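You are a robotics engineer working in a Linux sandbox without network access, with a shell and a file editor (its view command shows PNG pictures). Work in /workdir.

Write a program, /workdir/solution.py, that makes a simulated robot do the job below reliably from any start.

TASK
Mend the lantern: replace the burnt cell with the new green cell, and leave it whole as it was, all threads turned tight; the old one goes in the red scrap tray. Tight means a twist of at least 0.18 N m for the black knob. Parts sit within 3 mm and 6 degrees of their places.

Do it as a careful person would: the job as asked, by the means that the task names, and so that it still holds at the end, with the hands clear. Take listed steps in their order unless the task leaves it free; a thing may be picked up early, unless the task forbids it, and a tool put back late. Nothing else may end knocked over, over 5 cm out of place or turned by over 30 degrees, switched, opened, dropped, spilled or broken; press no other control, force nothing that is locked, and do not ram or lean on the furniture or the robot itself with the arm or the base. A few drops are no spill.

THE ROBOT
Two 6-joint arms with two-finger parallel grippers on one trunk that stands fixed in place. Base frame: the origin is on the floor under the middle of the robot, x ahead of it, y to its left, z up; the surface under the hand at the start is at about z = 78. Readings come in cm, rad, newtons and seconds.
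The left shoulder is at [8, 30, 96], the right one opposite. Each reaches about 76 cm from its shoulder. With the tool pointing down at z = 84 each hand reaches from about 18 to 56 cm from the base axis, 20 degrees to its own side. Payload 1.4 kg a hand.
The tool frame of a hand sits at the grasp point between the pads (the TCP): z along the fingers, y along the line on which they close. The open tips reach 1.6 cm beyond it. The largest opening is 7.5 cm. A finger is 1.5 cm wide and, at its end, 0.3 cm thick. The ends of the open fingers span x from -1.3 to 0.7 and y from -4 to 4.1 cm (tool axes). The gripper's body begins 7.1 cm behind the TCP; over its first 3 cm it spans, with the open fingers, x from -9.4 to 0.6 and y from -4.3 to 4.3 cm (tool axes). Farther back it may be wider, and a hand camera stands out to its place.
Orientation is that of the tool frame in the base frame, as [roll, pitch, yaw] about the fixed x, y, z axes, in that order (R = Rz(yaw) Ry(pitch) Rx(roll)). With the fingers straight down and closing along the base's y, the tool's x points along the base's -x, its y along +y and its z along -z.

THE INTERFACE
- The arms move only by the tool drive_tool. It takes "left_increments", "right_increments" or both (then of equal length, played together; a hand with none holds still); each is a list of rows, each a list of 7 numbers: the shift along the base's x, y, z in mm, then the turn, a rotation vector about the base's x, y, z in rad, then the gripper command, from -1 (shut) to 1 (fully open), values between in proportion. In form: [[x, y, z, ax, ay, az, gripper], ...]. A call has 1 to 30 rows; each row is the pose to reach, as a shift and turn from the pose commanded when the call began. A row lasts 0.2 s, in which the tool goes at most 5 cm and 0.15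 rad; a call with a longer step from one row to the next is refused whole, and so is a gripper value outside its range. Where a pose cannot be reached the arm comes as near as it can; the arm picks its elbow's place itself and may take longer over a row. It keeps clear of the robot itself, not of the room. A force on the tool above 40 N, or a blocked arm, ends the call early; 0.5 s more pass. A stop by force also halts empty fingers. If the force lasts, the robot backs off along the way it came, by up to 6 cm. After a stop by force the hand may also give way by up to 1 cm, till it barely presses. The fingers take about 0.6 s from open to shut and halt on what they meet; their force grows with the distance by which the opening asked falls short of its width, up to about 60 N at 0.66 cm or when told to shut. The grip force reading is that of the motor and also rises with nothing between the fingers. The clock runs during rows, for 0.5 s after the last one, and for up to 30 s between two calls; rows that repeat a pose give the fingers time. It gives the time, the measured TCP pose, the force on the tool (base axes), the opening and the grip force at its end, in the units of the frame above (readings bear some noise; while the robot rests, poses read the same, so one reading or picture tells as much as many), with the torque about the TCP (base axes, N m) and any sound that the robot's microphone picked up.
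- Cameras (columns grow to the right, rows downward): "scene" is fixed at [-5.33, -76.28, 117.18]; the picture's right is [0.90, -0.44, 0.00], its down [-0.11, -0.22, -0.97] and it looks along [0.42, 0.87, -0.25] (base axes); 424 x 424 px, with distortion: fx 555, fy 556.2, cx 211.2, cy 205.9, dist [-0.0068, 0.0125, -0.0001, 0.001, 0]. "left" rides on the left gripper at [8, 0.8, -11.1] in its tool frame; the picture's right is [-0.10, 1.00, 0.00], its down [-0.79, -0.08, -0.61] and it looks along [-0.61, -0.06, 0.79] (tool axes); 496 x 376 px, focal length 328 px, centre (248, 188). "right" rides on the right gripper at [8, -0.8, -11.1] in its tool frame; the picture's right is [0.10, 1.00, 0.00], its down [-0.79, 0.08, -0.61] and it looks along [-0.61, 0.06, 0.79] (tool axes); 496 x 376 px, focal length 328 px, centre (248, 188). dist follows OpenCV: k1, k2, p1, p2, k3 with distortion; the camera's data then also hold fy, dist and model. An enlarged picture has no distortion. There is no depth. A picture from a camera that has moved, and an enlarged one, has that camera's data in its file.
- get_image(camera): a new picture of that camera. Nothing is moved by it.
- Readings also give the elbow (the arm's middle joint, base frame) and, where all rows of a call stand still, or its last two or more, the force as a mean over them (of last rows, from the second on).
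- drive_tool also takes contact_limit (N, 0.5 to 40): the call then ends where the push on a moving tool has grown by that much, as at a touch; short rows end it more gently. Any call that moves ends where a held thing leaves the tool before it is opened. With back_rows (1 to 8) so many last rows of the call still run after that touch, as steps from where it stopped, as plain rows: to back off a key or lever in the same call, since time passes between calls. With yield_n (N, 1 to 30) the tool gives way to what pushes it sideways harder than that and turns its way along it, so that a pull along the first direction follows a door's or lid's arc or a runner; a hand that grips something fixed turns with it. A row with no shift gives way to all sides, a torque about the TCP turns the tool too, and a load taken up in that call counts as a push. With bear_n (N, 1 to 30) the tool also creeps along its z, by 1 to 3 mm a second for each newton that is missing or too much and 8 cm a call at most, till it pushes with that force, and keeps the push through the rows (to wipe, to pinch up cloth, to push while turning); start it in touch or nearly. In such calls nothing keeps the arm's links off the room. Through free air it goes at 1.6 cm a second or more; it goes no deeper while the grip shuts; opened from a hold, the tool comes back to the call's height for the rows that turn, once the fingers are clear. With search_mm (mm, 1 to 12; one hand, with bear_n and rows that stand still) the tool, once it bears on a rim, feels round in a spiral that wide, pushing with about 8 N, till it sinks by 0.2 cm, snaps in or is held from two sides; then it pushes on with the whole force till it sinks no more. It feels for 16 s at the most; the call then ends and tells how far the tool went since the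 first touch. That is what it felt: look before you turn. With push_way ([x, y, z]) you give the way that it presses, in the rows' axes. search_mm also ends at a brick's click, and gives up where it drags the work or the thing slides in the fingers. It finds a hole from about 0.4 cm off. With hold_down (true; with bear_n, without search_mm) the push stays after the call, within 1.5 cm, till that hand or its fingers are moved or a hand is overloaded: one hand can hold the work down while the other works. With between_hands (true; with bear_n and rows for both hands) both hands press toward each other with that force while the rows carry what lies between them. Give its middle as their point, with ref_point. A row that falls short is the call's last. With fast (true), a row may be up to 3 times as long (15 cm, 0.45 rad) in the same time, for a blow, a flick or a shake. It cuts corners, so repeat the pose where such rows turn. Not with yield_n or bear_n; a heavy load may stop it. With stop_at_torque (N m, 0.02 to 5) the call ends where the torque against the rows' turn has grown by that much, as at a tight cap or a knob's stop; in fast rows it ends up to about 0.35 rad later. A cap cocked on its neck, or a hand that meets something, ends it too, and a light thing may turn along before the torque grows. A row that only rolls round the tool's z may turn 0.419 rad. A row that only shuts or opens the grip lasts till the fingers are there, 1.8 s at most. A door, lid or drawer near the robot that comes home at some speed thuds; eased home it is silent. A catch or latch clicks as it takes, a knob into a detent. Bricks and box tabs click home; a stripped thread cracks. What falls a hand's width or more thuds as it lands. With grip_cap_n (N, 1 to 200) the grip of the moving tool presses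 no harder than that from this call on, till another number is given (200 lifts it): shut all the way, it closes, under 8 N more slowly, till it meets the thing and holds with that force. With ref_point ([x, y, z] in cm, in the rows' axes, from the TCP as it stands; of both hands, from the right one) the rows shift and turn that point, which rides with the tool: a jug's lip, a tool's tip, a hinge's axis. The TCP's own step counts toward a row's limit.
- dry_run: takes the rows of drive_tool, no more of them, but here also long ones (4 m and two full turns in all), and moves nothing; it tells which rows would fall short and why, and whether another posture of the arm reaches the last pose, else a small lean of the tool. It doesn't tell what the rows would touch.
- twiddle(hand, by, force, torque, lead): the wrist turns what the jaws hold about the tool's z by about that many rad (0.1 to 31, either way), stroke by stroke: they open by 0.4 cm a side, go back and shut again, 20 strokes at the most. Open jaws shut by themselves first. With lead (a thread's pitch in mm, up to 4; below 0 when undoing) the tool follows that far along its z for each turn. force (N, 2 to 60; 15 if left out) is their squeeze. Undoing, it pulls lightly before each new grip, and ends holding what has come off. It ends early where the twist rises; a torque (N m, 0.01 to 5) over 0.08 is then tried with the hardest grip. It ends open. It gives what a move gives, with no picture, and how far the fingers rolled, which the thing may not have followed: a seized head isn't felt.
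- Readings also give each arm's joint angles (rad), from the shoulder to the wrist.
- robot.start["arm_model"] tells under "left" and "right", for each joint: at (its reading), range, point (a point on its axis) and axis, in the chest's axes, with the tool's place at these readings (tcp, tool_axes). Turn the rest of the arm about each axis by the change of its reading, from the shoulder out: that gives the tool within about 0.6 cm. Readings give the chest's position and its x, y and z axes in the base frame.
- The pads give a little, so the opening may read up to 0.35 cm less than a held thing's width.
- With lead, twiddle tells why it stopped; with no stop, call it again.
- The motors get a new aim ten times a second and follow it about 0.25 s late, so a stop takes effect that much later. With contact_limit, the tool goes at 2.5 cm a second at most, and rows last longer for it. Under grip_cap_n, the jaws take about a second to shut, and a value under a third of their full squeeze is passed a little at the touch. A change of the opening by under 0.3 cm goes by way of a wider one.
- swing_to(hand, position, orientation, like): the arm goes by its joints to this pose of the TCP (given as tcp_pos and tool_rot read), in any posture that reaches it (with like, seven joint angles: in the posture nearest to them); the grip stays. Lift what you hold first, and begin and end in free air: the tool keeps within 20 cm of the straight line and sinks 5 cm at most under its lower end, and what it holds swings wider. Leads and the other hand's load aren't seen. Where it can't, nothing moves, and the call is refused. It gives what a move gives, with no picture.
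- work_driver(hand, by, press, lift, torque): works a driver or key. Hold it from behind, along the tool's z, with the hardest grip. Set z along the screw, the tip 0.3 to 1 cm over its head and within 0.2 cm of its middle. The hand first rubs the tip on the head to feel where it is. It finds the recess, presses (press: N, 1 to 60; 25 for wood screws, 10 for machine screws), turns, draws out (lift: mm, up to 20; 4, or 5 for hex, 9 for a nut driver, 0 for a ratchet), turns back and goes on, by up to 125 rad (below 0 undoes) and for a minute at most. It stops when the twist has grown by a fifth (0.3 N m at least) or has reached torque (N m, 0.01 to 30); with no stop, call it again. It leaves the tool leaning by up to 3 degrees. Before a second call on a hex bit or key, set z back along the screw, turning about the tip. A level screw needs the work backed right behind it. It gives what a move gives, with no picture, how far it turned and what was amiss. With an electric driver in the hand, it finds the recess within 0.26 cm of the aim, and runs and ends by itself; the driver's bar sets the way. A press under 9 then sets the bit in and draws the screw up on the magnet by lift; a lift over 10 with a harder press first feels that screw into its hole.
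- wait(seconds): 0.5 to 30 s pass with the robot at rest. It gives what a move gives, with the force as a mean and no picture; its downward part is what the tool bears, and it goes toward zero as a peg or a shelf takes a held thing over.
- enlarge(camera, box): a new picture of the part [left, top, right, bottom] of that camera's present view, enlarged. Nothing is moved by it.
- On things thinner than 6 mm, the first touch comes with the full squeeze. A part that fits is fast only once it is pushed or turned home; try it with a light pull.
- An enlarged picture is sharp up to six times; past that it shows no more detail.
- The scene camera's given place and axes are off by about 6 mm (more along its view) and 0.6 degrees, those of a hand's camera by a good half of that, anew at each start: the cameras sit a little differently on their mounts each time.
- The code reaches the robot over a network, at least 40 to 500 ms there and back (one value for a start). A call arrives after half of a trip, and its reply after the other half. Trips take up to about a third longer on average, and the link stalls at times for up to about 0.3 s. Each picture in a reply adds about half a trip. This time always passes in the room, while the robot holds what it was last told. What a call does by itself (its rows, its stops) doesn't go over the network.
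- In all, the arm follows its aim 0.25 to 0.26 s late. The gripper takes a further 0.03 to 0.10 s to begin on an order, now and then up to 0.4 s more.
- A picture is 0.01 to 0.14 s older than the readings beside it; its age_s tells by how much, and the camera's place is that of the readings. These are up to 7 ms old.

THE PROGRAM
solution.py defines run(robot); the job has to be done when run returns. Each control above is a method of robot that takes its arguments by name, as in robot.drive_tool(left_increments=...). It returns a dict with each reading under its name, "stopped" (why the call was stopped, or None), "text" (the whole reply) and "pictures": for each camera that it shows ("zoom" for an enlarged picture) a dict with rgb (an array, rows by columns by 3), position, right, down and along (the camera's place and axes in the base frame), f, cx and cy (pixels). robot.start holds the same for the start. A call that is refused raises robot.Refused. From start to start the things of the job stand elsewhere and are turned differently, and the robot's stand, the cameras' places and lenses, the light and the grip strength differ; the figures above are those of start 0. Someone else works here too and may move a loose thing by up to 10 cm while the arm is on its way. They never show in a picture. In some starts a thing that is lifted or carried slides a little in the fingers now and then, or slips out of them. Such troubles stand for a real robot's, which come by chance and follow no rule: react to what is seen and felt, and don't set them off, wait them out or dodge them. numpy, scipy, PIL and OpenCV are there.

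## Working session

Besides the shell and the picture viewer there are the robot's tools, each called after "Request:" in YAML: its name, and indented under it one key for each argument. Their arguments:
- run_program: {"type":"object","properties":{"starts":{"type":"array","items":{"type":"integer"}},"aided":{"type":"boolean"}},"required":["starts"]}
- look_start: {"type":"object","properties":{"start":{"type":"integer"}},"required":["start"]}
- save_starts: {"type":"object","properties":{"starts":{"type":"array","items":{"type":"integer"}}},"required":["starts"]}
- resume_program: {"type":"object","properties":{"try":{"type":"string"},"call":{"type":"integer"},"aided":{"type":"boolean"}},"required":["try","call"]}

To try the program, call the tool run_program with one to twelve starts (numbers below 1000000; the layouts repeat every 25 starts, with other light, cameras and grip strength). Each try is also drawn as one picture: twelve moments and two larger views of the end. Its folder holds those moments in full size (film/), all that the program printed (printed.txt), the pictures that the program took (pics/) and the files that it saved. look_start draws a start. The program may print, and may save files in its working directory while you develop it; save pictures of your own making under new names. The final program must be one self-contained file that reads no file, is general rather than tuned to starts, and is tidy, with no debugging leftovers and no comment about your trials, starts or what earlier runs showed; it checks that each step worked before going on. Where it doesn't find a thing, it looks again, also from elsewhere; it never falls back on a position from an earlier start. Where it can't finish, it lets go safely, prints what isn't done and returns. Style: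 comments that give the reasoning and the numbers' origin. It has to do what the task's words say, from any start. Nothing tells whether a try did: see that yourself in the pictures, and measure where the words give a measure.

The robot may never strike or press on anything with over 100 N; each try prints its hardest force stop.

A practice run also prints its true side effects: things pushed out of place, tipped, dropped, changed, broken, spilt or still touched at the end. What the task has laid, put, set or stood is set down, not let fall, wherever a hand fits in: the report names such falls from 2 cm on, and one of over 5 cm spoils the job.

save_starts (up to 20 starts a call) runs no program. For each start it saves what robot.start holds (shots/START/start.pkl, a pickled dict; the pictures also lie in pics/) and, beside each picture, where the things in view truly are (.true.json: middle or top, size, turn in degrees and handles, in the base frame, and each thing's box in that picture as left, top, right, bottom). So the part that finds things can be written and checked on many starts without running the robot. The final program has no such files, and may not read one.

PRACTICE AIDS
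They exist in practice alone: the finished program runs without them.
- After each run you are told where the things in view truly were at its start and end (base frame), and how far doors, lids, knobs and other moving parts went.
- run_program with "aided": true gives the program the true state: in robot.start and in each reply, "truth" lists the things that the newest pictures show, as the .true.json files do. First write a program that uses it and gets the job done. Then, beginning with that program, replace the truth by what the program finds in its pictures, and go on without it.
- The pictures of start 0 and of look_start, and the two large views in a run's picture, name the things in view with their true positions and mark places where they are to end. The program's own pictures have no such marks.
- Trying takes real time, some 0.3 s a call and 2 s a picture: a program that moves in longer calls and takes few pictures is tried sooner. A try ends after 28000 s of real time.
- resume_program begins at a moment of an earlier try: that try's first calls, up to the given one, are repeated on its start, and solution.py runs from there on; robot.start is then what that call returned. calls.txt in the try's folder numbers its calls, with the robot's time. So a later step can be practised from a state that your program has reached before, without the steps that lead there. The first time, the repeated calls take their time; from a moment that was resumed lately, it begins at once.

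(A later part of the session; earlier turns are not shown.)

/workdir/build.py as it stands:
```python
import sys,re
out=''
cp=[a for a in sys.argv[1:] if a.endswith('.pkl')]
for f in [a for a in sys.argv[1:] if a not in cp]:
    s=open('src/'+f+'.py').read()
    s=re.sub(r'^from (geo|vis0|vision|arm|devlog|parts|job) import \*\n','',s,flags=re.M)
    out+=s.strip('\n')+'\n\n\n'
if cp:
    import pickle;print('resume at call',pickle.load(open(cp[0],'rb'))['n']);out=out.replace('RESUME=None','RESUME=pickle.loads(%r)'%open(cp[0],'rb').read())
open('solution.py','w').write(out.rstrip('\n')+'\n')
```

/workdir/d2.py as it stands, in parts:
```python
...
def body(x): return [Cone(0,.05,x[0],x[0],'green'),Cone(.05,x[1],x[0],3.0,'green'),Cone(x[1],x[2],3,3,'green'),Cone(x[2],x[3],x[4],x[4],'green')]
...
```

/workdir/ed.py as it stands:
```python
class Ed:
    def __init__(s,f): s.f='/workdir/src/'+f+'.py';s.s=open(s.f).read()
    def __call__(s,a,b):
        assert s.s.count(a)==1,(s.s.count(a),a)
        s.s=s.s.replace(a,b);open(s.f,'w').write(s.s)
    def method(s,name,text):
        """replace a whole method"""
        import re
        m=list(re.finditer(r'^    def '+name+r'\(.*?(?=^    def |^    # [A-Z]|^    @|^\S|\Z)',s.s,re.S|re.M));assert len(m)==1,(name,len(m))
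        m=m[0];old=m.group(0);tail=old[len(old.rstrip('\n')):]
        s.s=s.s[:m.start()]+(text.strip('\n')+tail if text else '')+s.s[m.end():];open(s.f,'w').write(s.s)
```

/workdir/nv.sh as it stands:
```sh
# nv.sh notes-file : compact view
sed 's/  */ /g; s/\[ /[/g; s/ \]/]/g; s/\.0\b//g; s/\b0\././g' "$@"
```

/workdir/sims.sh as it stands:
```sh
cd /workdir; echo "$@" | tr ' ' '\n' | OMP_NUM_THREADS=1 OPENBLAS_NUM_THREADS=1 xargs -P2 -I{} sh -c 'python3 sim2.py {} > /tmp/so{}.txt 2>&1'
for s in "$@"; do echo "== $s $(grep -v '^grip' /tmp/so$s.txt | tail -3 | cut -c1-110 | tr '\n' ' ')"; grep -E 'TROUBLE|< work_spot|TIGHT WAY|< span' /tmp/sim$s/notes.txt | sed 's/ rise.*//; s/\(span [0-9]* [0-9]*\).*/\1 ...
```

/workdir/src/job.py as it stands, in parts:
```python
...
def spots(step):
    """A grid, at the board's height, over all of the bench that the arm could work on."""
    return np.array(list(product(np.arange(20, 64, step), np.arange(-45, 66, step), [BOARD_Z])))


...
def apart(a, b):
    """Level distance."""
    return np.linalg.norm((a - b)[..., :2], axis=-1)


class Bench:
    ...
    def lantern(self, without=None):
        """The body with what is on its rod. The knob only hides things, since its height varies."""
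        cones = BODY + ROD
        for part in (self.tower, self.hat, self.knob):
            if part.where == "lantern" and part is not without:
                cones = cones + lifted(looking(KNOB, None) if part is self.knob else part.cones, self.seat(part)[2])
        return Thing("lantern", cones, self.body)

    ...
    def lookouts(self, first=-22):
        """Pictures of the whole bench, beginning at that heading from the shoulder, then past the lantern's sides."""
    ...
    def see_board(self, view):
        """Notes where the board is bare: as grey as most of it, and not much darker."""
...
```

View /workdir/m.png

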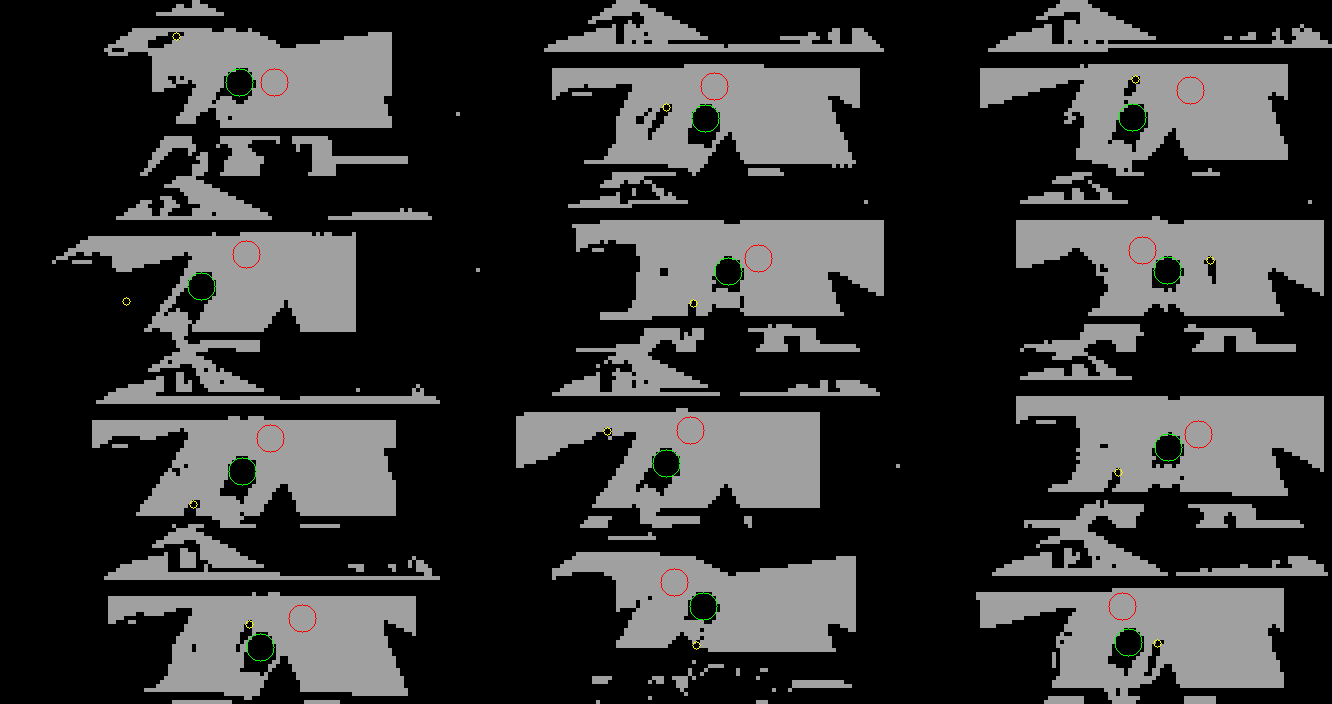

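```bash
cd /workdir; cat > e5.py <<'E'
from ed import Ed
r=Ed('job')
r('''        for view in islice(self.lookouts(15), pictures):
            self.see_board(view)
''','''        for view in islice(self.lookouts(15), pictures):
            self.see_board(view)
        # The floor is grey too; the board is the patch round the lantern.
        patches = cv2.connectedComponents(self.bare.reshape(ROWS, -1).astype(np.uint8), connectivity=4)[1].ravel()
        self.bare &= patches == np.bincount(patches[self.bare & (apart(spots(1), self.body.p) < 10)], minlength=1).argmax()
''')
r('''product(np.arange(20, 64, step)''','''product(np.arange(20, 20 + ROWS, step)''')
r('''round(44 / step)''','''round(ROWS / step)''')
r('''ROOM = 2.0 ''','''ROWS = 44  # cm of the bench's depth that are looked at
ROOM = 2.0 ''')
E
python3 e5.py; python3 build.py geo vision parts arm job dev; sh sims.sh 11 7
```

```text
== 11 The lantern is mended. t 1053.6 cpu 42 turns -0.05 [{'name': 'black knob', 'centre': [48.0, 10.2, 92.6], 'yaw': 0}, {'name': 'lantern 
 < work_spot [39. 16. 78.8]; < span 60 20; < span 90 15; < span 85 15; < span 55 20;
== 7 The lantern is mended. t 933.6 cpu 36 turns -0.05 [{'name': 'black knob', 'centre': [43.2, 25.1, 92.6], 'yaw': 0}, {'name': 'lantern  
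 < span 75 15; < span 70 15;
```

Request:
run_program:
  starts: [54,55,59,61,65,66,68,69,70,57,71,63]
  aided: true

```text
start 54: the program ran to its end; ended at 1114 s after 524 calls; force stops 0; side effects: none; picture: runs/018_start54/film.png
truly, at the start (base frame, cm): green cell middle [38.6, 15.9, 82.0], turned 54.0 degrees; light tower middle [48.5, 15.0, 86.9], turned -90.0 degrees; lantern globe middle [48.5, 15.0, 88.5], turned -90.0 degrees; lantern hat middle [48.5, 15.0, 91.4], turned -90.0 degrees; black knob middle [48.5, 15.0, 93.4], turned -90.0 degrees; red scrap tray top [53.6, -4.7, 79.2], turned 77.0 degrees; lantern body middle [48.5, 15.0, 86.2], turned -90.0 degrees; grey rework board middle [47.5, 15.0, 79.5], turned -90.0 degrees; battery lead middle [47.5, -45.6, 79.0], turned to -0.0 degrees (shut 0.0, open 110.0); battery lead middle [46.9, -46.1, 78.9], turned to 0.0 degrees (shut 0.0, open 110.0); battery middle [38.8, -48.0, 79.3], turned -4.0 degrees; battery lead middle [48.8, -46.6, 79.3], turned to 0.0 degrees (shut 0.0, open 110.0); driver board middle [46.2, -48.2, 78.6], turned to -0.0 degrees (shut 0.0, open 170.0); battery middle [48.7, -50.4, 79.3], turned 174.0 degrees; battery middle [55.1, -48.0, 79.3], turned 3.0 degrees; driver board middle [52.7, -50.2, 78.6], turned to 0.0 degrees (shut 0.0, open 170.0)
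truly, at the end (base frame, cm): light tower middle [47.6, 15.4, 86.9], turned -91.0 degrees; lantern globe middle [47.6, 15.4, 88.5], turned -91.0 degrees; lantern hat middle [47.6, 15.4, 91.4], turned -91.0 degrees; black knob middle [47.6, 15.4, 93.4], turned -145.0 degrees; burnt cell middle [54.0, -5.6, 82.4], turned 147.0 degrees; red scrap tray top [53.6, -4.7, 79.2], turned 77.0 degrees; battery middle [38.8, -48.0, 79.3], turned -4.0 degrees; driver board middle [40.9, -50.0, 78.6], turned to -0.0 degrees (shut 0.0, open 170.0); lantern body middle [47.6, 15.4, 86.2], turned -91.0 degrees; driver board middle [46.2, -48.2, 78.6], turned to -0.0 degrees (shut 0.0, open 170.0); grey rework board middle [47.5, 15.0, 79.5], turned -90.0 degrees; driver board middle [38.2, -59.8, 78.6], turned to -0.0 degrees (shut 0.0, open 170.0); battery middle [48.7, -50.4, 79.3], turned 174.0 degrees; battery middle [40.9, -61.6, 79.3], turned -173.0 degrees; battery middle [46.3, -59.2, 79.3], turned 9.0 degrees; driver board middle [52.7, -50.2, 78.6], turned to 0.0 degrees (shut 0.0, open 170.0)
truly, parts that move: battery lead turns from 0 (shut) to 110 (open) degrees: -0 at the start, -0 to -0 on the way, -0 at the end; battery lead turns from 0 (shut) to 110 (open) degrees: 0 at the start, 0 to 0 on the way, 0 at the end; battery lead turns from 0 (shut) to 110 (open) degrees: 0 at the start, 0 to 0 on the way, 0 at the end; driver board turns from 0 (shut) to 170 (open) degrees: -0 at the start, -0 to -0 on the way, -0 at the end; driver board turns from 0 (shut) to 170 (open) degrees: 0 at the start, 0 to 0 on the way, 0 at the end; driver board turns from 0 (shut) to 170 (open) degrees: -0 at the start, -0 to -0 on the way, -0 at the end; driver board turns from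 0 (shut) to 170 (open) degrees: -0 at the start, -0 to -0 on the way, -0 at the end; green press button slides from 0 (shut) to 5 (open) mm: -0 at the start, -0 to -0 on the way, -0 at the end
The lantern is mended.

start 55: the program ran to its end; ended at 1098 s after 569 calls; force stops 0; side effects: none; picture: runs/018_start55/film.png
truly, at the start (base frame, cm): green cell middle [51.9, -13.7, 82.0], turned -141.0 degrees; light tower middle [48.5, 5.0, 86.9], turned -90.0 degrees; lantern globe middle [48.5, 5.0, 88.5], turned -90.0 degrees; lantern hat middle [48.5, 5.0, 91.4], turned -90.0 degrees; black knob middle [48.5, 5.0, 93.4], turned -90.0 degrees; red scrap tray top [47.5, -23.5, 79.2], turned -90.0 degrees; red scrap tray middle [47.5, -23.5, 80.5], turned -90.0 degrees; lantern body middle [48.5, 5.0, 86.2], turned -90.0 degrees; grey rework board middle [47.5, 5.0, 79.5], turned -90.0 degrees; battery middle [38.8, -58.0, 79.3], turned -4.0 degrees; driver board middle [46.2, -58.2, 78.6], turned to -0.0 degrees (shut 0.0, open 170.0); driver board middle [40.9, -60.0, 78.6], turned to -0.0 degrees (shut 0.0, open 170.0); battery middle [48.7, -60.4, 79.3], turned 174.0 degrees; battery middle [55.1, -58.0, 79.3], turned 3.0 degrees; driver board middle [52.7, -60.2, 78.6], turned to 0.0 degrees (shut 0.0, open 170.0); green press button middle [74.6, -29.1, 85.7], slid to -0.0 (shut 0.0, open 0.5)
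truly, at the end (base frame, cm): light tower middle [47.5, 5.8, 86.9], turned -90.0 degrees; lantern globe middle [47.5, 5.8, 88.5], turned -91.0 degrees; lantern hat middle [47.5, 5.9, 91.4], turned -88.0 degrees; black knob middle [47.5, 5.8, 93.4], turned -75.0 degrees; burnt cell middle [47.5, -23.4, 82.4], turned 130.0 degrees; red scrap tray top [47.5, -23.5, 79.2], turned -90.0 degrees; red scrap tray middle [47.5, -23.5, 80.5], turned -90.0 degrees; battery middle [38.8, -58.0, 79.3], turned -4.0 degrees; driver board middle [40.9, -60.0, 78.6], turned to -0.0 degrees (shut 0.0, open 170.0); lantern body middle [47.5, 5.8, 86.2], turned -89.0 degrees; driver board middle [46.2, -58.2, 78.6], turned to -0.0 degrees (shut 0.0, open 170.0); grey rework board middle [47.5, 5.0, 79.5], turned -90.0 degrees; battery middle [48.7, -60.4, 79.3], turned 174.0 degrees; driver board middle [38.2, -69.8, 78.6], turned to -0.0 degrees (shut 0.0, open 170.0); driver board middle [52.7, -60.2, 78.6], turned to 0.0 degrees (shut 0.0, open 170.0); battery middle [55.1, -58.0, 79.3], turned 3.0 degrees
truly, parts that move: driver board turns from 0 (shut) to 170 (open) degrees: -0 at the start, -0 to -0 on the way, -0 at the end; driver board turns from 0 (shut) to 170 (open) degrees: -0 at the start, -0 to -0 on the way, -0 at the end; driver board turns from 0 (shut) to 170 (open) degrees: 0 at the start, 0 to 0 on the way, 0 at the end; green press button slides from 0 (shut) to 5 (open) mm: -0 at the start, -0 to -0 on the way, -0 at the end; driver board turns from 0 (shut) to 170 (open) degrees: -0 at the start, -0 to -0 on the way, -0 at the end
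The lantern is mended.

start 59: the program ran to its end; ended at 128 s after 80 calls; force stops 0; side effects: none; picture: runs/018_start59/film.png
truly, at the start (base frame, cm): green cell middle [56.7, 2.7, 82.0], turned -61.0 degrees; light tower middle [48.5, 15.0, 86.9], turned -90.0 degrees; lantern globe middle [48.5, 15.0, 88.5], turned -90.0 degrees; lantern hat middle [48.5, 15.0, 91.4], turned -90.0 degrees; black knob middle [48.5, 15.0, 93.4], turned -90.0 degrees; red scrap tray top [47.5, -13.5, 79.2], turned -90.0 degrees; lantern body middle [48.5, 15.0, 86.2], turned -90.0 degrees; battery lead middle [47.5, -45.6, 79.0], turned to -0.0 degrees (shut 0.0, open 110.0); battery lead middle [46.9, -46.1, 78.9], turned to 0.0 degrees (shut 0.0, open 110.0); grey rework board middle [47.5, 15.0, 79.5], turned -90.0 degrees; red scrap tray middle [47.5, -13.5, 80.5], turned -90.0 degrees; battery middle [38.8, -48.0, 79.3], turned -4.0 degrees; battery lead middle [48.4, -45.8, 79.1], turned to 0.0 degrees (shut 0.0, open 110.0); battery lead middle [48.8, -46.6, 79.3], turned to 0.0 degrees (shut 0.0, open 110.0); driver board middle [46.2, -48.2, 78.6], turned to -0.0 degrees (shut 0.0, open 170.0); driver board middle [40.9, -50.0, 78.6], turned to -0.0 degrees (shut 0.0, open 170.0)
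truly, at the end (base frame, cm): green cell middle [56.7, 2.7, 82.0], turned -61.0 degrees; light tower middle [48.5, 15.0, 86.9], turned -90.0 degrees; lantern globe middle [48.5, 15.0, 88.5], turned -90.0 degrees; lantern hat middle [48.5, 15.0, 91.4], turned -90.0 degrees; black knob middle [48.5, 15.0, 93.4], turned -90.0 degrees; red scrap tray top [47.5, -13.5, 79.2], turned -90.0 degrees; battery middle [38.8, -48.0, 79.3], turned -4.0 degrees; driver board middle [40.9, -50.0, 78.6], turned to -0.0 degrees (shut 0.0, open 170.0); driver board middle [46.2, -48.2, 78.6], turned to -0.0 degrees (shut 0.0, open 170.0); lantern body middle [48.5, 15.0, 86.2], turned -90.0 degrees; grey rework board middle [47.5, 15.0, 79.5], turned -90.0 degrees; driver board middle [38.2, -59.8, 78.6], turned to -0.0 degrees (shut 0.0, open 170.0); battery middle [48.7, -50.4, 79.3], turned 174.0 degrees; battery middle [40.9, -61.6, 79.3], turned -173.0 degrees; battery middle [46.3, -59.2, 79.3], turned 9.0 degrees; driver board middle [52.7, -50.2, 78.6], turned to 0.0 degrees (shut 0.0, open 170.0)
truly, parts that move: battery lead turns from 0 (shut) to 110 (open) degrees: -0 at the start, -0 to -0 on the way, -0 at the end; battery lead turns from 0 (shut) to 110 (open) degrees: 0 at the start, 0 to 0 on the way, 0 at the end; battery lead turns from 0 (shut) to 110 (open) degrees: 0 at the start, 0 to 0 on the way, 0 at the end; battery lead turns from 0 (shut) to 110 (open) degrees: 0 at the start, 0 to 0 on the way, 0 at the end; driver board turns from 0 (shut) to 170 (open) degrees: -0 at the start, -0 to -0 on the way, -0 at the end; driver board turns from 0 (shut) to 170 (open) degrees: -0 at the start, -0 to -0 on the way, -0 at the end; driver board turns from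 0 (shut) to 170 (open) degrees: -0 at the start, -0 to -0 on the way, -0 at the end; driver board turns from 0 (shut) to 170 (open) degrees: 0 at the start, 0 to 0 on the way, 0 at the end
Gave up: the lantern isn't where it was. Not done: find the lantern, find the new cell, bring the lantern near, take off the knob, take off the hat, take off the light tower, put the burnt cell in the tray, put in the new cell, turn the lantern back, put on the light tower, put on the hat, screw the knob tight, stand the lantern as it stood, take the hand away.

start 61: the program ran to its end; ended at 1668 s after 923 calls; force stops 0; side effects: none; picture: runs/018_start61/film.png
truly, at the start (base frame, cm): green cell middle [40.4, -4.4, 82.0], turned 41.0 degrees; light tower middle [48.5, 10.0, 86.9], turned -90.0 degrees; lantern globe middle [48.5, 10.0, 88.5], turned -90.0 degrees; lantern hat middle [48.5, 10.0, 91.4], turned -90.0 degrees; black knob middle [48.5, 10.0, 93.4], turned -90.0 degrees; red scrap tray top [52.1, -12.9, 79.2], turned 53.0 degrees; red scrap tray middle [52.1, -12.9, 80.5], turned 53.0 degrees; lantern body middle [48.5, 10.0, 86.2], turned -90.0 degrees; grey rework board middle [47.5, 10.0, 79.5], turned -90.0 degrees; battery middle [38.8, -53.0, 79.3], turned -4.0 degrees; battery middle [48.7, -55.4, 79.3], turned 174.0 degrees; battery middle [55.1, -53.0, 79.3], turned 3.0 degrees; driver board middle [52.7, -55.2, 78.6], turned to 0.0 degrees (shut 0.0, open 170.0); battery middle [59.7, -53.0, 79.3], turned 6.0 degrees; battery tray middle [51.5, -60.0, 79.1], turned -90.0 degrees; thin nylon block middle [75.5, -32.8, 84.0], turned -78.0 degrees
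truly, at the end (base frame, cm): light tower middle [48.1, 10.6, 86.9], turned 0.0 degrees; lantern globe middle [48.1, 10.6, 88.5], turned 0.0 degrees; lantern hat middle [48.0, 10.6, 91.4], turned 1.0 degrees; black knob middle [48.0, 10.7, 93.4], turned 15.0 degrees; burnt cell middle [52.9, -12.9, 82.4], turned 135.0 degrees; red scrap tray top [52.1, -12.9, 79.2], turned 53.0 degrees; battery middle [38.8, -53.0, 79.3], turned -4.0 degrees; driver board middle [40.9, -55.0, 78.6], turned to -0.0 degrees (shut 0.0, open 170.0); lantern body middle [48.0, 10.7, 86.2], turned 1.0 degrees; driver board middle [46.2, -53.2, 78.6], turned to -0.0 degrees (shut 0.0, open 170.0); grey rework board middle [47.5, 10.0, 79.5], turned -90.0 degrees; battery middle [48.7, -55.4, 79.3], turned 174.0 degrees; driver board middle [38.2, -64.8, 78.6], turned to -0.0 degrees (shut 0.0, open 170.0); driver board middle [52.7, -55.2, 78.6], turned to 0.0 degrees (shut 0.0, open 170.0); battery middle [40.9, -66.6, 79.3], turned -173.0 degrees; battery middle [55.1, -53.0, 79.3], turned 3.0 degrees
truly, parts that move: driver board turns from 0 (shut) to 170 (open) degrees: 0 at the start, 0 to 0 on the way, 0 at the end; driver board turns from 0 (shut) to 170 (open) degrees: -0 at the start, -0 to -0 on the way, -0 at the end; driver board turns from 0 (shut) to 170 (open) degrees: -0 at the start, -0 to -0 on the way, -0 at the end; driver board turns from 0 (shut) to 170 (open) degrees: 0 at the start, 0 to 0 on the way, 0 at the end; driver board turns from 0 (shut) to 170 (open) degrees: -0 at the start, -0 to -0 on the way, -0 at the end; green press button slides from 0 (shut) to 5 (open) mm: -0 at the start, -0 to -0 on the way, -0 at the end
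Gave up: the lantern doesn't stand as it stood. Not done: stand the lantern as it stood, take the hand away.

start 65: the program ran to its end; ended at 1002 s after 551 calls; force stops 0; side effects: none; picture: runs/018_start65/film.png
truly, at the start (base frame, cm): green cell middle [42.4, 17.3, 82.0], turned 92.0 degrees; light tower middle [48.5, 20.0, 86.9], turned -90.0 degrees; lantern globe middle [48.5, 20.0, 88.5], turned -90.0 degrees; lantern hat middle [48.5, 20.0, 91.4], turned -90.0 degrees; black knob middle [48.5, 20.0, 93.4], turned -90.0 degrees; lantern body middle [48.5, 20.0, 86.2], turned -90.0 degrees; battery middle [38.8, -43.0, 79.3], turned -4.0 degrees; battery lead middle [47.5, -40.6, 79.0], turned to -0.0 degrees (shut 0.0, open 110.0); battery lead middle [46.9, -41.1, 78.9], turned to 0.0 degrees (shut 0.0, open 110.0); grey rework board middle [47.5, 20.0, 79.5], turned -90.0 degrees; driver board middle [46.2, -43.2, 78.6], turned to -0.0 degrees (shut 0.0, open 170.0); driver board middle [40.9, -45.0, 78.6], turned to -0.0 degrees (shut 0.0, open 170.0); battery middle [48.7, -45.4, 79.3], turned 174.0 degrees; battery middle [55.1, -43.0, 79.3], turned 3.0 degrees; driver board middle [52.7, -45.2, 78.6], turned to 0.0 degrees (shut 0.0, open 170.0); red scrap tray middle [47.5, -8.5, 80.5], turned -90.0 degrees
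truly, at the end (base frame, cm): light tower middle [47.7, 20.1, 86.9], turned -91.0 degrees; lantern globe middle [47.7, 20.1, 88.5], turned -92.0 degrees; lantern hat middle [47.7, 20.1, 91.4], turned -92.0 degrees; black knob middle [47.7, 20.1, 93.4], turned -123.0 degrees; burnt cell middle [48.3, -8.9, 82.4], turned 138.0 degrees; red scrap tray top [47.5, -8.5, 79.2], turned -90.0 degrees; battery middle [38.8, -43.0, 79.3], turned -4.0 degrees; driver board middle [40.9, -45.0, 78.6], turned to -0.0 degrees (shut 0.0, open 170.0); lantern body middle [47.7, 20.1, 86.2], turned -90.0 degrees; driver board middle [38.2, -54.8, 78.6], turned to -0.0 degrees (shut 0.0, open 170.0); driver board middle [46.2, -43.2, 78.6], turned to -0.0 degrees (shut 0.0, open 170.0); grey rework board middle [47.5, 20.0, 79.5], turned -90.0 degrees; battery middle [48.7, -45.4, 79.3], turned 174.0 degrees; battery middle [40.9, -56.6, 79.3], turned -173.0 degrees; battery middle [46.3, -54.2, 79.3], turned 9.0 degrees; driver board middle [52.7, -45.2, 78.6], turned to 0.0 degrees (shut 0.0, open 170.0)
truly, parts that move: battery lead turns from 0 (shut) to 110 (open) degrees: -0 at the start, -0 to -0 on the way, -0 at the end; battery lead turns from 0 (shut) to 110 (open) degrees: 0 at the start, 0 to 0 on the way, 0 at the end; driver board turns from 0 (shut) to 170 (open) degrees: -0 at the start, -0 to -0 on the way, -0 at the end; driver board turns from 0 (shut) to 170 (open) degrees: -0 at the start, -0 to -0 on the way, -0 at the end; driver board turns from 0 (shut) to 170 (open) degrees: 0 at the start, 0 to 0 on the way, 0 at the end; green press button slides from 0 (shut) to 5 (open) mm: -0 at the start, -0 to -0 on the way, -0 at the end; driver board turns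 from 0 (shut) to 170 (open) degrees: -0 at the start, -0 to -0 on the way, -0 at the end; battery lead turns from 0 (shut) to 110 (open) degrees: 0 at the start, 0 to 0 on the way, 0 at the end
The lantern is mended.

start 66: the program ran to its end; ended at 923 s after 536 calls; force stops 0; side effects: none; picture: runs/018_start66/film.png
truly, at the start (base frame, cm): green cell middle [35.5, -14.6, 82.0], turned -72.0 degrees; light tower middle [43.5, 5.0, 86.9], turned -90.0 degrees; lantern globe middle [43.5, 5.0, 88.5], turned -90.0 degrees; lantern hat middle [43.5, 5.0, 91.4], turned -90.0 degrees; black knob middle [43.5, 5.0, 93.4], turned -90.0 degrees; red scrap tray top [42.5, -23.5, 79.2], turned -90.0 degrees; red scrap tray middle [42.5, -23.5, 80.5], turned -90.0 degrees; lantern body middle [43.5, 5.0, 86.2], turned -90.0 degrees; grey rework board middle [42.5, 5.0, 79.5], turned -90.0 degrees; driver board middle [41.2, -58.2, 78.6], turned to -0.0 degrees (shut 0.0, open 170.0); battery middle [33.8, -58.0, 79.3], turned -4.0 degrees; green press button middle [69.6, -29.1, 85.7], slid to -0.0 (shut 0.0, open 0.5); battery middle [50.1, -58.0, 79.3], turned 3.0 degrees; battery middle [43.7, -60.4, 79.3], turned 174.0 degrees; thin nylon block middle [70.5, -37.8, 84.0], turned -78.0 degrees; driver board middle [47.7, -60.2, 78.6], turned to 0.0 degrees (shut 0.0, open 170.0)
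truly, at the end (base frame, cm): light tower middle [42.8, 5.4, 86.9], turned -92.0 degrees; lantern globe middle [42.8, 5.4, 88.5], turned -93.0 degrees; lantern hat middle [42.8, 5.4, 91.4], turned -92.0 degrees; black knob middle [42.8, 5.4, 93.4], turned -55.0 degrees; burnt cell middle [42.0, -24.4, 82.4], turned 120.0 degrees; red scrap tray top [42.5, -23.5, 79.2], turned -90.0 degrees; red scrap tray middle [42.5, -23.5, 80.5], turned -90.0 degrees; battery middle [33.8, -58.0, 79.3], turned -4.0 degrees; driver board middle [35.9, -60.0, 78.6], turned to -0.0 degrees (shut 0.0, open 170.0); driver board middle [41.2, -58.2, 78.6], turned to -0.0 degrees (shut 0.0, open 170.0); lantern body middle [42.8, 5.4, 86.2], turned -90.0 degrees; grey rework board middle [42.5, 5.0, 79.5], turned -90.0 degrees; battery middle [43.7, -60.4, 79.3], turned 174.0 degrees; battery middle [50.1, -58.0, 79.3], turned 3.0 degrees; driver board middle [47.7, -60.2, 78.6], turned to 0.0 degrees (shut 0.0, open 170.0); driver board middle [33.2, -69.8, 78.6], turned to -0.0 degrees (shut 0.0, open 170.0)
truly, parts that move: driver board turns from 0 (shut) to 170 (open) degrees: -0 at the start, -0 to -0 on the way, -0 at the end; green press button slides from 0 (shut) to 5 (open) mm: -0 at the start, -0 to -0 on the way, -0 at the end; driver board turns from 0 (shut) to 170 (open) degrees: 0 at the start, 0 to 0 on the way, 0 at the end; driver board turns from 0 (shut) to 170 (open) degrees: -0 at the start, -0 to -0 on the way, -0 at the end; driver board turns from 0 (shut) to 170 (open) degrees: -0 at the start, -0 to -0 on the way, -0 at the end; driver board turns from 0 (shut) to 170 (open) degrees: -0 at the start, -0 to -0 on the way, -0 at the end
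The lantern is mended.

start 68: the program ran to its end; ended at 1004 s after 534 calls; force stops 0; side effects: none; picture: runs/018_start68/film.png
truly, at the start (base frame, cm): green cell middle [52.0, 29.6, 82.0], turned -96.0 degrees; light tower middle [48.5, 20.0, 86.9], turned -90.0 degrees; lantern globe middle [48.5, 20.0, 88.5], turned -90.0 degrees; lantern hat middle [48.5, 20.0, 91.4], turned -90.0 degrees; black knob middle [48.5, 20.0, 93.4], turned -90.0 degrees; lantern body middle [48.5, 20.0, 86.2], turned -90.0 degrees; battery middle [38.8, -43.0, 79.3], turned -4.0 degrees; battery lead middle [47.5, -40.6, 79.0], turned to -0.0 degrees (shut 0.0, open 110.0); battery lead middle [46.9, -41.1, 78.9], turned to 0.0 degrees (shut 0.0, open 110.0); grey rework board middle [47.5, 20.0, 79.5], turned -90.0 degrees; driver board middle [46.2, -43.2, 78.6], turned to -0.0 degrees (shut 0.0, open 170.0); driver board middle [40.9, -45.0, 78.6], turned to -0.0 degrees (shut 0.0, open 170.0); battery middle [48.7, -45.4, 79.3], turned 174.0 degrees; battery middle [55.1, -43.0, 79.3], turned 3.0 degrees; driver board middle [52.7, -45.2, 78.6], turned to 0.0 degrees (shut 0.0, open 170.0); battery tray middle [51.5, -50.0, 79.1], turned -90.0 degrees
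truly, at the end (base frame, cm): light tower middle [47.9, 20.0, 86.9], turned -87.0 degrees; lantern globe middle [47.9, 20.0, 88.5], turned -88.0 degrees; lantern hat middle [48.0, 20.1, 91.4], turned -94.0 degrees; black knob middle [47.9, 20.1, 93.4], turned -120.0 degrees; burnt cell middle [38.4, 3.1, 82.4], turned 143.0 degrees; red scrap tray top [38.3, 3.4, 79.2], turned 176.0 degrees; battery middle [38.8, -43.0, 79.3], turned -4.0 degrees; driver board middle [40.9, -45.0, 78.6], turned to -0.0 degrees (shut 0.0, open 170.0); lantern body middle [47.9, 20.1, 86.2], turned -91.0 degrees; driver board middle [38.2, -54.8, 78.6], turned to -0.0 degrees (shut 0.0, open 170.0); driver board middle [46.2, -43.2, 78.6], turned to -0.0 degrees (shut 0.0, open 170.0); grey rework board middle [47.5, 20.0, 79.5], turned -90.0 degrees; battery middle [40.9, -56.6, 79.3], turned -173.0 degrees; battery middle [48.7, -45.4, 79.3], turned 174.0 degrees; battery middle [46.3, -54.2, 79.3], turned 9.0 degrees; driver board middle [52.7, -45.2, 78.6], turned to 0.0 degrees (shut 0.0, open 170.0)
truly, parts that move: battery lead turns from 0 (shut) to 110 (open) degrees: -0 at the start, -0 to -0 on the way, -0 at the end; battery lead turns from 0 (shut) to 110 (open) degrees: 0 at the start, 0 to 0 on the way, 0 at the end; driver board turns from 0 (shut) to 170 (open) degrees: -0 at the start, -0 to -0 on the way, -0 at the end; driver board turns from 0 (shut) to 170 (open) degrees: -0 at the start, -0 to -0 on the way, -0 at the end; driver board turns from 0 (shut) to 170 (open) degrees: 0 at the start, 0 to 0 on the way, 0 at the end; battery lead turns from 0 (shut) to 110 (open) degrees: 0 at the start, 0 to 0 on the way, 0 at the end; driver board turns from 0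 (shut) to 170 (open) degrees: -0 at the start, -0 to -0 on the way, -0 at the end
The lantern is mended.

start 69: the program ran to its end; ended at 1021 s after 556 calls; force stops 0; side effects: none; picture: runs/018_start69/film.png
truly, at the start (base frame, cm): green cell middle [48.5, 22.1, 82.0], turned -157.0 degrees; light tower middle [48.5, 15.0, 86.9], turned -90.0 degrees; lantern globe middle [48.5, 15.0, 88.5], turned -90.0 degrees; lantern hat middle [48.5, 15.0, 91.4], turned -90.0 degrees; black knob middle [48.5, 15.0, 93.4], turned -90.0 degrees; red scrap tray top [50.2, -8.9, 79.2], turned -177.0 degrees; lantern body middle [48.5, 15.0, 86.2], turned -90.0 degrees; grey rework board middle [47.5, 15.0, 79.5], turned -90.0 degrees; battery lead middle [47.5, -45.6, 79.0], turned to -0.0 degrees (shut 0.0, open 110.0); battery lead middle [46.9, -46.1, 78.9], turned to 0.0 degrees (shut 0.0, open 110.0); battery middle [38.8, -48.0, 79.3], turned -4.0 degrees; battery lead middle [48.8, -46.6, 79.3], turned to 0.0 degrees (shut 0.0, open 110.0); driver board middle [46.2, -48.2, 78.6], turned to -0.0 degrees (shut 0.0, open 170.0); battery middle [48.7, -50.4, 79.3], turned 174.0 degrees; red scrap tray middle [50.2, -8.9, 80.5], turned -177.0 degrees; battery middle [55.1, -48.0, 79.3], turned 3.0 degrees
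truly, at the end (base frame, cm): light tower middle [47.9, 15.7, 86.9], turned -87.0 degrees; lantern globe middle [47.9, 15.7, 88.5], turned -87.0 degrees; lantern hat middle [47.9, 15.8, 91.4], turned -94.0 degrees; black knob middle [47.8, 15.8, 93.4], turned -147.0 degrees; burnt cell middle [50.9, -9.1, 82.4], turned 140.0 degrees; red scrap tray top [50.2, -8.9, 79.2], turned -177.0 degrees; battery middle [38.8, -48.0, 79.3], turned -4.0 degrees; driver board middle [40.9, -50.0, 78.6], turned to -0.0 degrees (shut 0.0, open 170.0); lantern body middle [47.8, 15.8, 86.2], turned -91.0 degrees; driver board middle [46.2, -48.2, 78.6], turned to -0.0 degrees (shut 0.0, open 170.0); grey rework board middle [47.5, 15.0, 79.5], turned -90.0 degrees; driver board middle [38.2, -59.8, 78.6], turned to -0.0 degrees (shut 0.0, open 170.0); battery middle [48.7, -50.4, 79.3], turned 174.0 degrees; battery middle [40.9, -61.6, 79.3], turned -173.0 degrees; battery middle [46.3, -59.2, 79.3], turned 9.0 degrees; driver board middle [52.7, -50.2, 78.6], turned to 0.0 degrees (shut 0.0, open 170.0)
truly, parts that move: battery lead turns from 0 (shut) to 110 (open) degrees: -0 at the start, -0 to -0 on the way, -0 at the end; battery lead turns from 0 (shut) to 110 (open) degrees: 0 at the start, 0 to 0 on the way, 0 at the end; battery lead turns from 0 (shut) to 110 (open) degrees: 0 at the start, 0 to 0 on the way, 0 at the end; driver board turns from 0 (shut) to 170 (open) degrees: -0 at the start, -0 to -0 on the way, -0 at the end; driver board turns from 0 (shut) to 170 (open) degrees: -0 at the start, -0 to -0 on the way, -0 at the end; driver board turns from 0 (shut) to 170 (open) degrees: 0 at the start, 0 to 0 on the way, 0 at the end; driver board turns from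 0 (shut) to 170 (open) degrees: -0 at the start, -0 to -0 on the way, -0 at the end; driver board turns from 0 (shut) to 170 (open) degrees: -0 at the start, -0 to -0 on the way, -0 at the end
The lantern is mended.

start 70: the program ran to its end; ended at 1207 s after 550 calls; force stops 0; side effects: none; picture: runs/018_start70/film.png
truly, at the start (base frame, cm): green cell middle [55.5, -7.4, 82.0], turned 13.0 degrees; light tower middle [48.5, 10.0, 86.9], turned -90.0 degrees; lantern globe middle [48.5, 10.0, 88.5], turned -90.0 degrees; lantern hat middle [48.5, 10.0, 91.4], turned -90.0 degrees; black knob middle [48.5, 10.0, 93.4], turned -90.0 degrees; red scrap tray top [47.5, -18.5, 79.2], turned -90.0 degrees; red scrap tray middle [47.5, -18.5, 80.5], turned -90.0 degrees; lantern body middle [48.5, 10.0, 86.2], turned -90.0 degrees; grey rework board middle [47.5, 10.0, 79.5], turned -90.0 degrees; battery middle [38.8, -53.0, 79.3], turned -4.0 degrees; driver board middle [46.2, -53.2, 78.6], turned to -0.0 degrees (shut 0.0, open 170.0); driver board middle [40.9, -55.0, 78.6], turned to -0.0 degrees (shut 0.0, open 170.0); battery middle [48.7, -55.4, 79.3], turned 174.0 degrees; battery middle [55.1, -53.0, 79.3], turned 3.0 degrees; driver board middle [52.7, -55.2, 78.6], turned to 0.0 degrees (shut 0.0, open 170.0); battery middle [59.7, -53.0, 79.3], turned 6.0 degrees
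truly, at the end (base frame, cm): light tower middle [47.5, 10.5, 86.9], turned -91.0 degrees; lantern globe middle [47.5, 10.5, 88.5], turned -91.0 degrees; lantern hat middle [47.5, 10.5, 91.4], turned -94.0 degrees; black knob middle [47.5, 10.5, 93.4], turned -87.0 degrees; burnt cell middle [47.9, -20.1, 82.4], turned 133.0 degrees; red scrap tray top [47.5, -18.5, 79.2], turned -90.0 degrees; battery middle [38.8, -53.0, 79.3], turned -4.0 degrees; driver board middle [40.9, -55.0, 78.6], turned to -0.0 degrees (shut 0.0, open 170.0); lantern body middle [47.5, 10.5, 86.2], turned -90.0 degrees; driver board middle [46.2, -53.2, 78.6], turned to -0.0 degrees (shut 0.0, open 170.0); red scrap tray middle [47.5, -18.5, 80.5], turned -90.0 degrees; grey rework board middle [47.5, 10.0, 79.5], turned -90.0 degrees; battery middle [48.7, -55.4, 79.3], turned 174.0 degrees; driver board middle [38.2, -64.8, 78.6], turned to -0.0 degrees (shut 0.0, open 170.0); battery middle [40.9, -66.6, 79.3], turned -173.0 degrees; driver board middle [52.7, -55.2, 78.6], turned to 0.0 degrees (shut 0.0, open 170.0)
truly, parts that move: driver board turns from 0 (shut) to 170 (open) degrees: -0 at the start, -0 to -0 on the way, -0 at the end; driver board turns from 0 (shut) to 170 (open) degrees: -0 at the start, -0 to -0 on the way, -0 at the end; driver board turns from 0 (shut) to 170 (open) degrees: 0 at the start, 0 to 0 on the way, 0 at the end; green press button slides from 0 (shut) to 5 (open) mm: -0 at the start, -0 to -0 on the way, -0 at the end; driver board turns from 0 (shut) to 170 (open) degrees: -0 at the start, -0 to -0 on the way, -0 at the end
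The lantern is mended.

start 57: the program ran to its end; ended at 947 s after 508 calls; force stops 0; side effects: none; picture: runs/018_start57/film.png
truly, at the start (base frame, cm): green cell middle [40.6, 35.3, 82.0], turned -167.0 degrees; light tower middle [43.5, 25.0, 86.9], turned -90.0 degrees; lantern globe middle [43.5, 25.0, 88.5], turned -90.0 degrees; lantern hat middle [43.5, 25.0, 91.4], turned -90.0 degrees; black knob middle [43.5, 25.0, 93.4], turned -90.0 degrees; battery lead middle [42.5, -35.6, 79.0], turned to -0.0 degrees (shut 0.0, open 110.0); battery lead middle [41.9, -36.1, 78.9], turned to 0.0 degrees (shut 0.0, open 110.0); battery lead middle [43.4, -35.8, 79.1], turned to 0.0 degrees (shut 0.0, open 110.0); battery lead middle [43.8, -36.6, 79.3], turned to 0.0 degrees (shut 0.0, open 110.0); driver board middle [41.2, -38.2, 78.6], turned to -0.0 degrees (shut 0.0, open 170.0); battery middle [43.7, -40.4, 79.3], turned 174.0 degrees; driver board middle [35.9, -40.0, 78.6], turned to -0.0 degrees (shut 0.0, open 170.0); battery middle [50.1, -38.0, 79.3], turned 3.0 degrees; lantern body middle [43.5, 25.0, 86.2], turned -90.0 degrees; driver board middle [47.7, -40.2, 78.6], turned to 0.0 degrees (shut 0.0, open 170.0); grey rework board middle [42.5, 25.0, 79.5], turned -90.0 degrees
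truly, at the end (base frame, cm): light tower middle [42.5, 24.9, 86.9], turned -106.0 degrees; lantern globe middle [42.6, 25.0, 88.5], turned -107.0 degrees; lantern hat middle [42.6, 24.9, 91.4], turned -93.0 degrees; black knob middle [42.6, 25.0, 93.4], turned -150.0 degrees; burnt cell middle [47.6, 1.3, 82.4], turned 143.0 degrees; red scrap tray top [46.3, 1.6, 79.2], turned 127.0 degrees; battery middle [33.8, -38.0, 79.3], turned -4.0 degrees; driver board middle [35.9, -40.0, 78.6], turned to -0.0 degrees (shut 0.0, open 170.0); lantern body middle [42.6, 25.0, 86.2], turned -91.0 degrees; driver board middle [33.2, -49.8, 78.6], turned to -0.0 degrees (shut 0.0, open 170.0); driver board middle [41.2, -38.2, 78.6], turned to -0.0 degrees (shut 0.0, open 170.0); grey rework board middle [42.5, 25.0, 79.5], turned -90.0 degrees; battery middle [35.9, -51.6, 79.3], turned -173.0 degrees; battery middle [43.7, -40.4, 79.3], turned 174.0 degrees; battery middle [41.3, -49.2, 79.3], turned 9.0 degrees; driver board middle [47.7, -40.2, 78.6], turned to 0.0 degrees (shut 0.0, open 170.0)
truly, parts that move: battery lead turns from 0 (shut) to 110 (open) degrees: -0 at the start, -0 to -0 on the way, -0 at the end; battery lead turns from 0 (shut) to 110 (open) degrees: 0 at the start, 0 to 0 on the way, 0 at the end; battery lead turns from 0 (shut) to 110 (open) degrees: 0 at the start, 0 to 0 on the way, 0 at the end; battery lead turns from 0 (shut) to 110 (open) degrees: 0 at the start, 0 to 0 on the way, 0 at the end; driver board turns from 0 (shut) to 170 (open) degrees: -0 at the start, -0 to -0 on the way, -0 at the end; driver board turns from 0 (shut) to 170 (open) degrees: -0 at the start, -0 to -0 on the way, -0 at the end; driver board turns from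 0 (shut) to 170 (open) degrees: 0 at the start, 0 to 0 on the way, 0 at the end; driver board turns from 0 (shut) to 170 (open) degrees: -0 at the start, -0 to -0 on the way, -0 at the end
The lantern is mended.

start 71: the program ran to its end; ended at 962 s after 555 calls; force stops 0; side effects: none; picture: runs/018_start71/film.png
truly, at the start (base frame, cm): green cell middle [38.7, -0.5, 82.0], turned -56.0 degrees; light tower middle [43.5, 10.0, 86.9], turned -90.0 degrees; lantern globe middle [43.5, 10.0, 88.5], turned -90.0 degrees; lantern hat middle [43.5, 10.0, 91.4], turned -90.0 degrees; black knob middle [43.5, 10.0, 93.4], turned -90.0 degrees; red scrap tray top [35.4, -12.5, 79.2], turned 80.0 degrees; red scrap tray middle [35.4, -12.5, 80.5], turned 80.0 degrees; lantern body middle [43.5, 10.0, 86.2], turned -90.0 degrees; grey rework board middle [42.5, 10.0, 79.5], turned -90.0 degrees; battery tray middle [46.5, -60.0, 79.1], turned -90.0 degrees; lantern leaflet middle [67.5, 10.0, 91.3], turned -90.0 degrees; air hose middle [83.3, -31.6, 91.3]
truly, at the end (base frame, cm): light tower middle [42.6, 10.5, 86.9], turned -92.0 degrees; lantern globe middle [42.6, 10.6, 88.5], turned -92.0 degrees; lantern hat middle [42.6, 10.6, 91.4], turned -92.0 degrees; black knob middle [42.6, 10.6, 93.4], turned -104.0 degrees; burnt cell middle [36.7, -12.9, 82.4], turned 124.0 degrees; red scrap tray top [35.5, -12.5, 79.2], turned 80.0 degrees; battery middle [33.8, -53.0, 79.3], turned -4.0 degrees; driver board middle [35.9, -55.0, 78.6], turned to -0.0 degrees (shut 0.0, open 170.0); driver board middle [41.2, -53.2, 78.6], turned to -0.0 degrees (shut 0.0, open 170.0); lantern body middle [42.6, 10.6, 86.2], turned -91.0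 degrees; red scrap tray middle [35.5, -12.5, 80.5], turned 80.0 degrees; battery middle [43.7, -55.4, 79.3], turned 174.0 degrees; grey rework board middle [42.6, 10.0, 79.5], turned -90.0 degrees; driver board middle [33.2, -64.8, 78.6], turned to -0.0 degrees (shut 0.0, open 170.0); driver board middle [47.7, -55.2, 78.6], turned to 0.0 degrees (shut 0.0, open 170.0); battery middle [50.1, -53.0, 79.3], turned 3.0 degrees
truly, parts that move: driver board turns from 0 (shut) to 170 (open) degrees: -0 at the start, -0 to -0 on the way, -0 at the end; driver board turns from 0 (shut) to 170 (open) degrees: -0 at the start, -0 to -0 on the way, -0 at the end; driver board turns from 0 (shut) to 170 (open) degrees: -0 at the start, -0 to -0 on the way, -0 at the end; driver board turns from 0 (shut) to 170 (open) degrees: 0 at the start, 0 to 0 on the way, 0 at the end; driver board turns from 0 (shut) to 170 (open) degrees: -0 at the start, -0 to -0 on the way, -0 at the end; green press button slides from 0 (shut) to 5 (open) mm: -0 at the start, -0 to -0 on the way, -0 at the end
The lantern is mended.

start 63: the program ran to its end; ended at 1443 s after 730 calls; force stops 0; side effects: none; picture: runs/018_start63/film.png
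truly, at the start (base frame, cm): green cell middle [27.0, 2.0, 82.0], turned -70.0 degrees; light tower middle [38.5, 10.0, 86.9], turned -90.0 degrees; lantern globe middle [38.5, 10.0, 88.5], turned -90.0 degrees; lantern hat middle [38.5, 10.0, 91.4], turned -90.0 degrees; black knob middle [38.5, 10.0, 93.4], turned -90.0 degrees; lantern body middle [38.5, 10.0, 86.2], turned -90.0 degrees; grey rework board middle [37.5, 10.0, 79.5], turned -90.0 degrees; red scrap tray middle [43.1, -9.3, 80.5], turned 154.0 degrees; lantern leaflet middle [62.5, 10.0, 91.3], turned -90.0 degrees; battery tray middle [41.5, -60.0, 79.1], turned -90.0 degrees; empty housing middle [69.0, -52.0, 81.6], turned -90.0 degrees; air hose middle [78.3, -31.6, 91.3]; empty housing middle [75.0, 52.2, 81.1], turned -31.0 degrees; empty housing middle [75.7, 53.4, 81.1], turned 150.0 degrees
truly, at the end (base frame, cm): light tower middle [37.8, 10.6, 86.9], turned -90.0 degrees; lantern globe middle [37.8, 10.6, 88.5], turned -90.0 degrees; lantern hat middle [37.8, 10.7, 91.4], turned -90.0 degrees; black knob middle [37.7, 10.6, 93.4], turned -116.0 degrees; burnt cell middle [43.2, -10.2, 82.4], turned 136.0 degrees; red scrap tray top [43.1, -9.3, 79.2], turned 154.0 degrees; battery middle [28.8, -53.0, 79.3], turned -4.0 degrees; driver board middle [30.9, -55.0, 78.6], turned to -0.0 degrees (shut 0.0, open 170.0); driver board middle [36.2, -53.2, 78.6], turned to -0.0 degrees (shut 0.0, open 170.0); lantern body middle [37.7, 10.6, 86.2], turned -89.0 degrees; battery middle [38.7, -55.4, 79.3], turned 174.0 degrees; grey rework board middle [37.5, 10.0, 79.5], turned -90.0 degrees; battery lead middle [28.7, -62.0, 79.0], turned to -0.0 degrees (shut 0.0, open 110.0);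 battery middle [45.1, -53.0, 79.3], turned 3.0 degrees; driver board middle [42.7, -55.2, 78.6], turned to 0.0 degrees (shut 0.0, open 170.0); driver board middle [28.2, -64.8, 78.6], turned to -0.0 degrees (shut 0.0, open 170.0)
truly, parts that move: driver board turns from 0 (shut) to 170 (open) degrees: -0 at the start, -0 to -0 on the way, -0 at the end; driver board turns from 0 (shut) to 170 (open) degrees: 0 at the start, 0 to 0 on the way, 0 at the end; driver board turns from 0 (shut) to 170 (open) degrees: -0 at the start, -0 to -0 on the way, -0 at the end; green press button slides from 0 (shut) to 5 (open) mm: -0 at the start, -0 to -0 on the way, -0 at the end; driver board turns from 0 (shut) to 170 (open) degrees: -0 at the start, -0 to -0 on the way, -0 at the end; driver board turns from 0 (shut) to 170 (open) degrees: -0 at the start, -0 to -0 on the way, -0 at the end; driver board turns from 0 (shut) to 170 (open) degrees: -0 at the start, -0 to -0 on the way, -0 at the end; driver board turns from 0 (shut) to 170 (open) degrees: -0 at the start, -0 to -0 on the way, -0 at the end
The lantern is mended.
```

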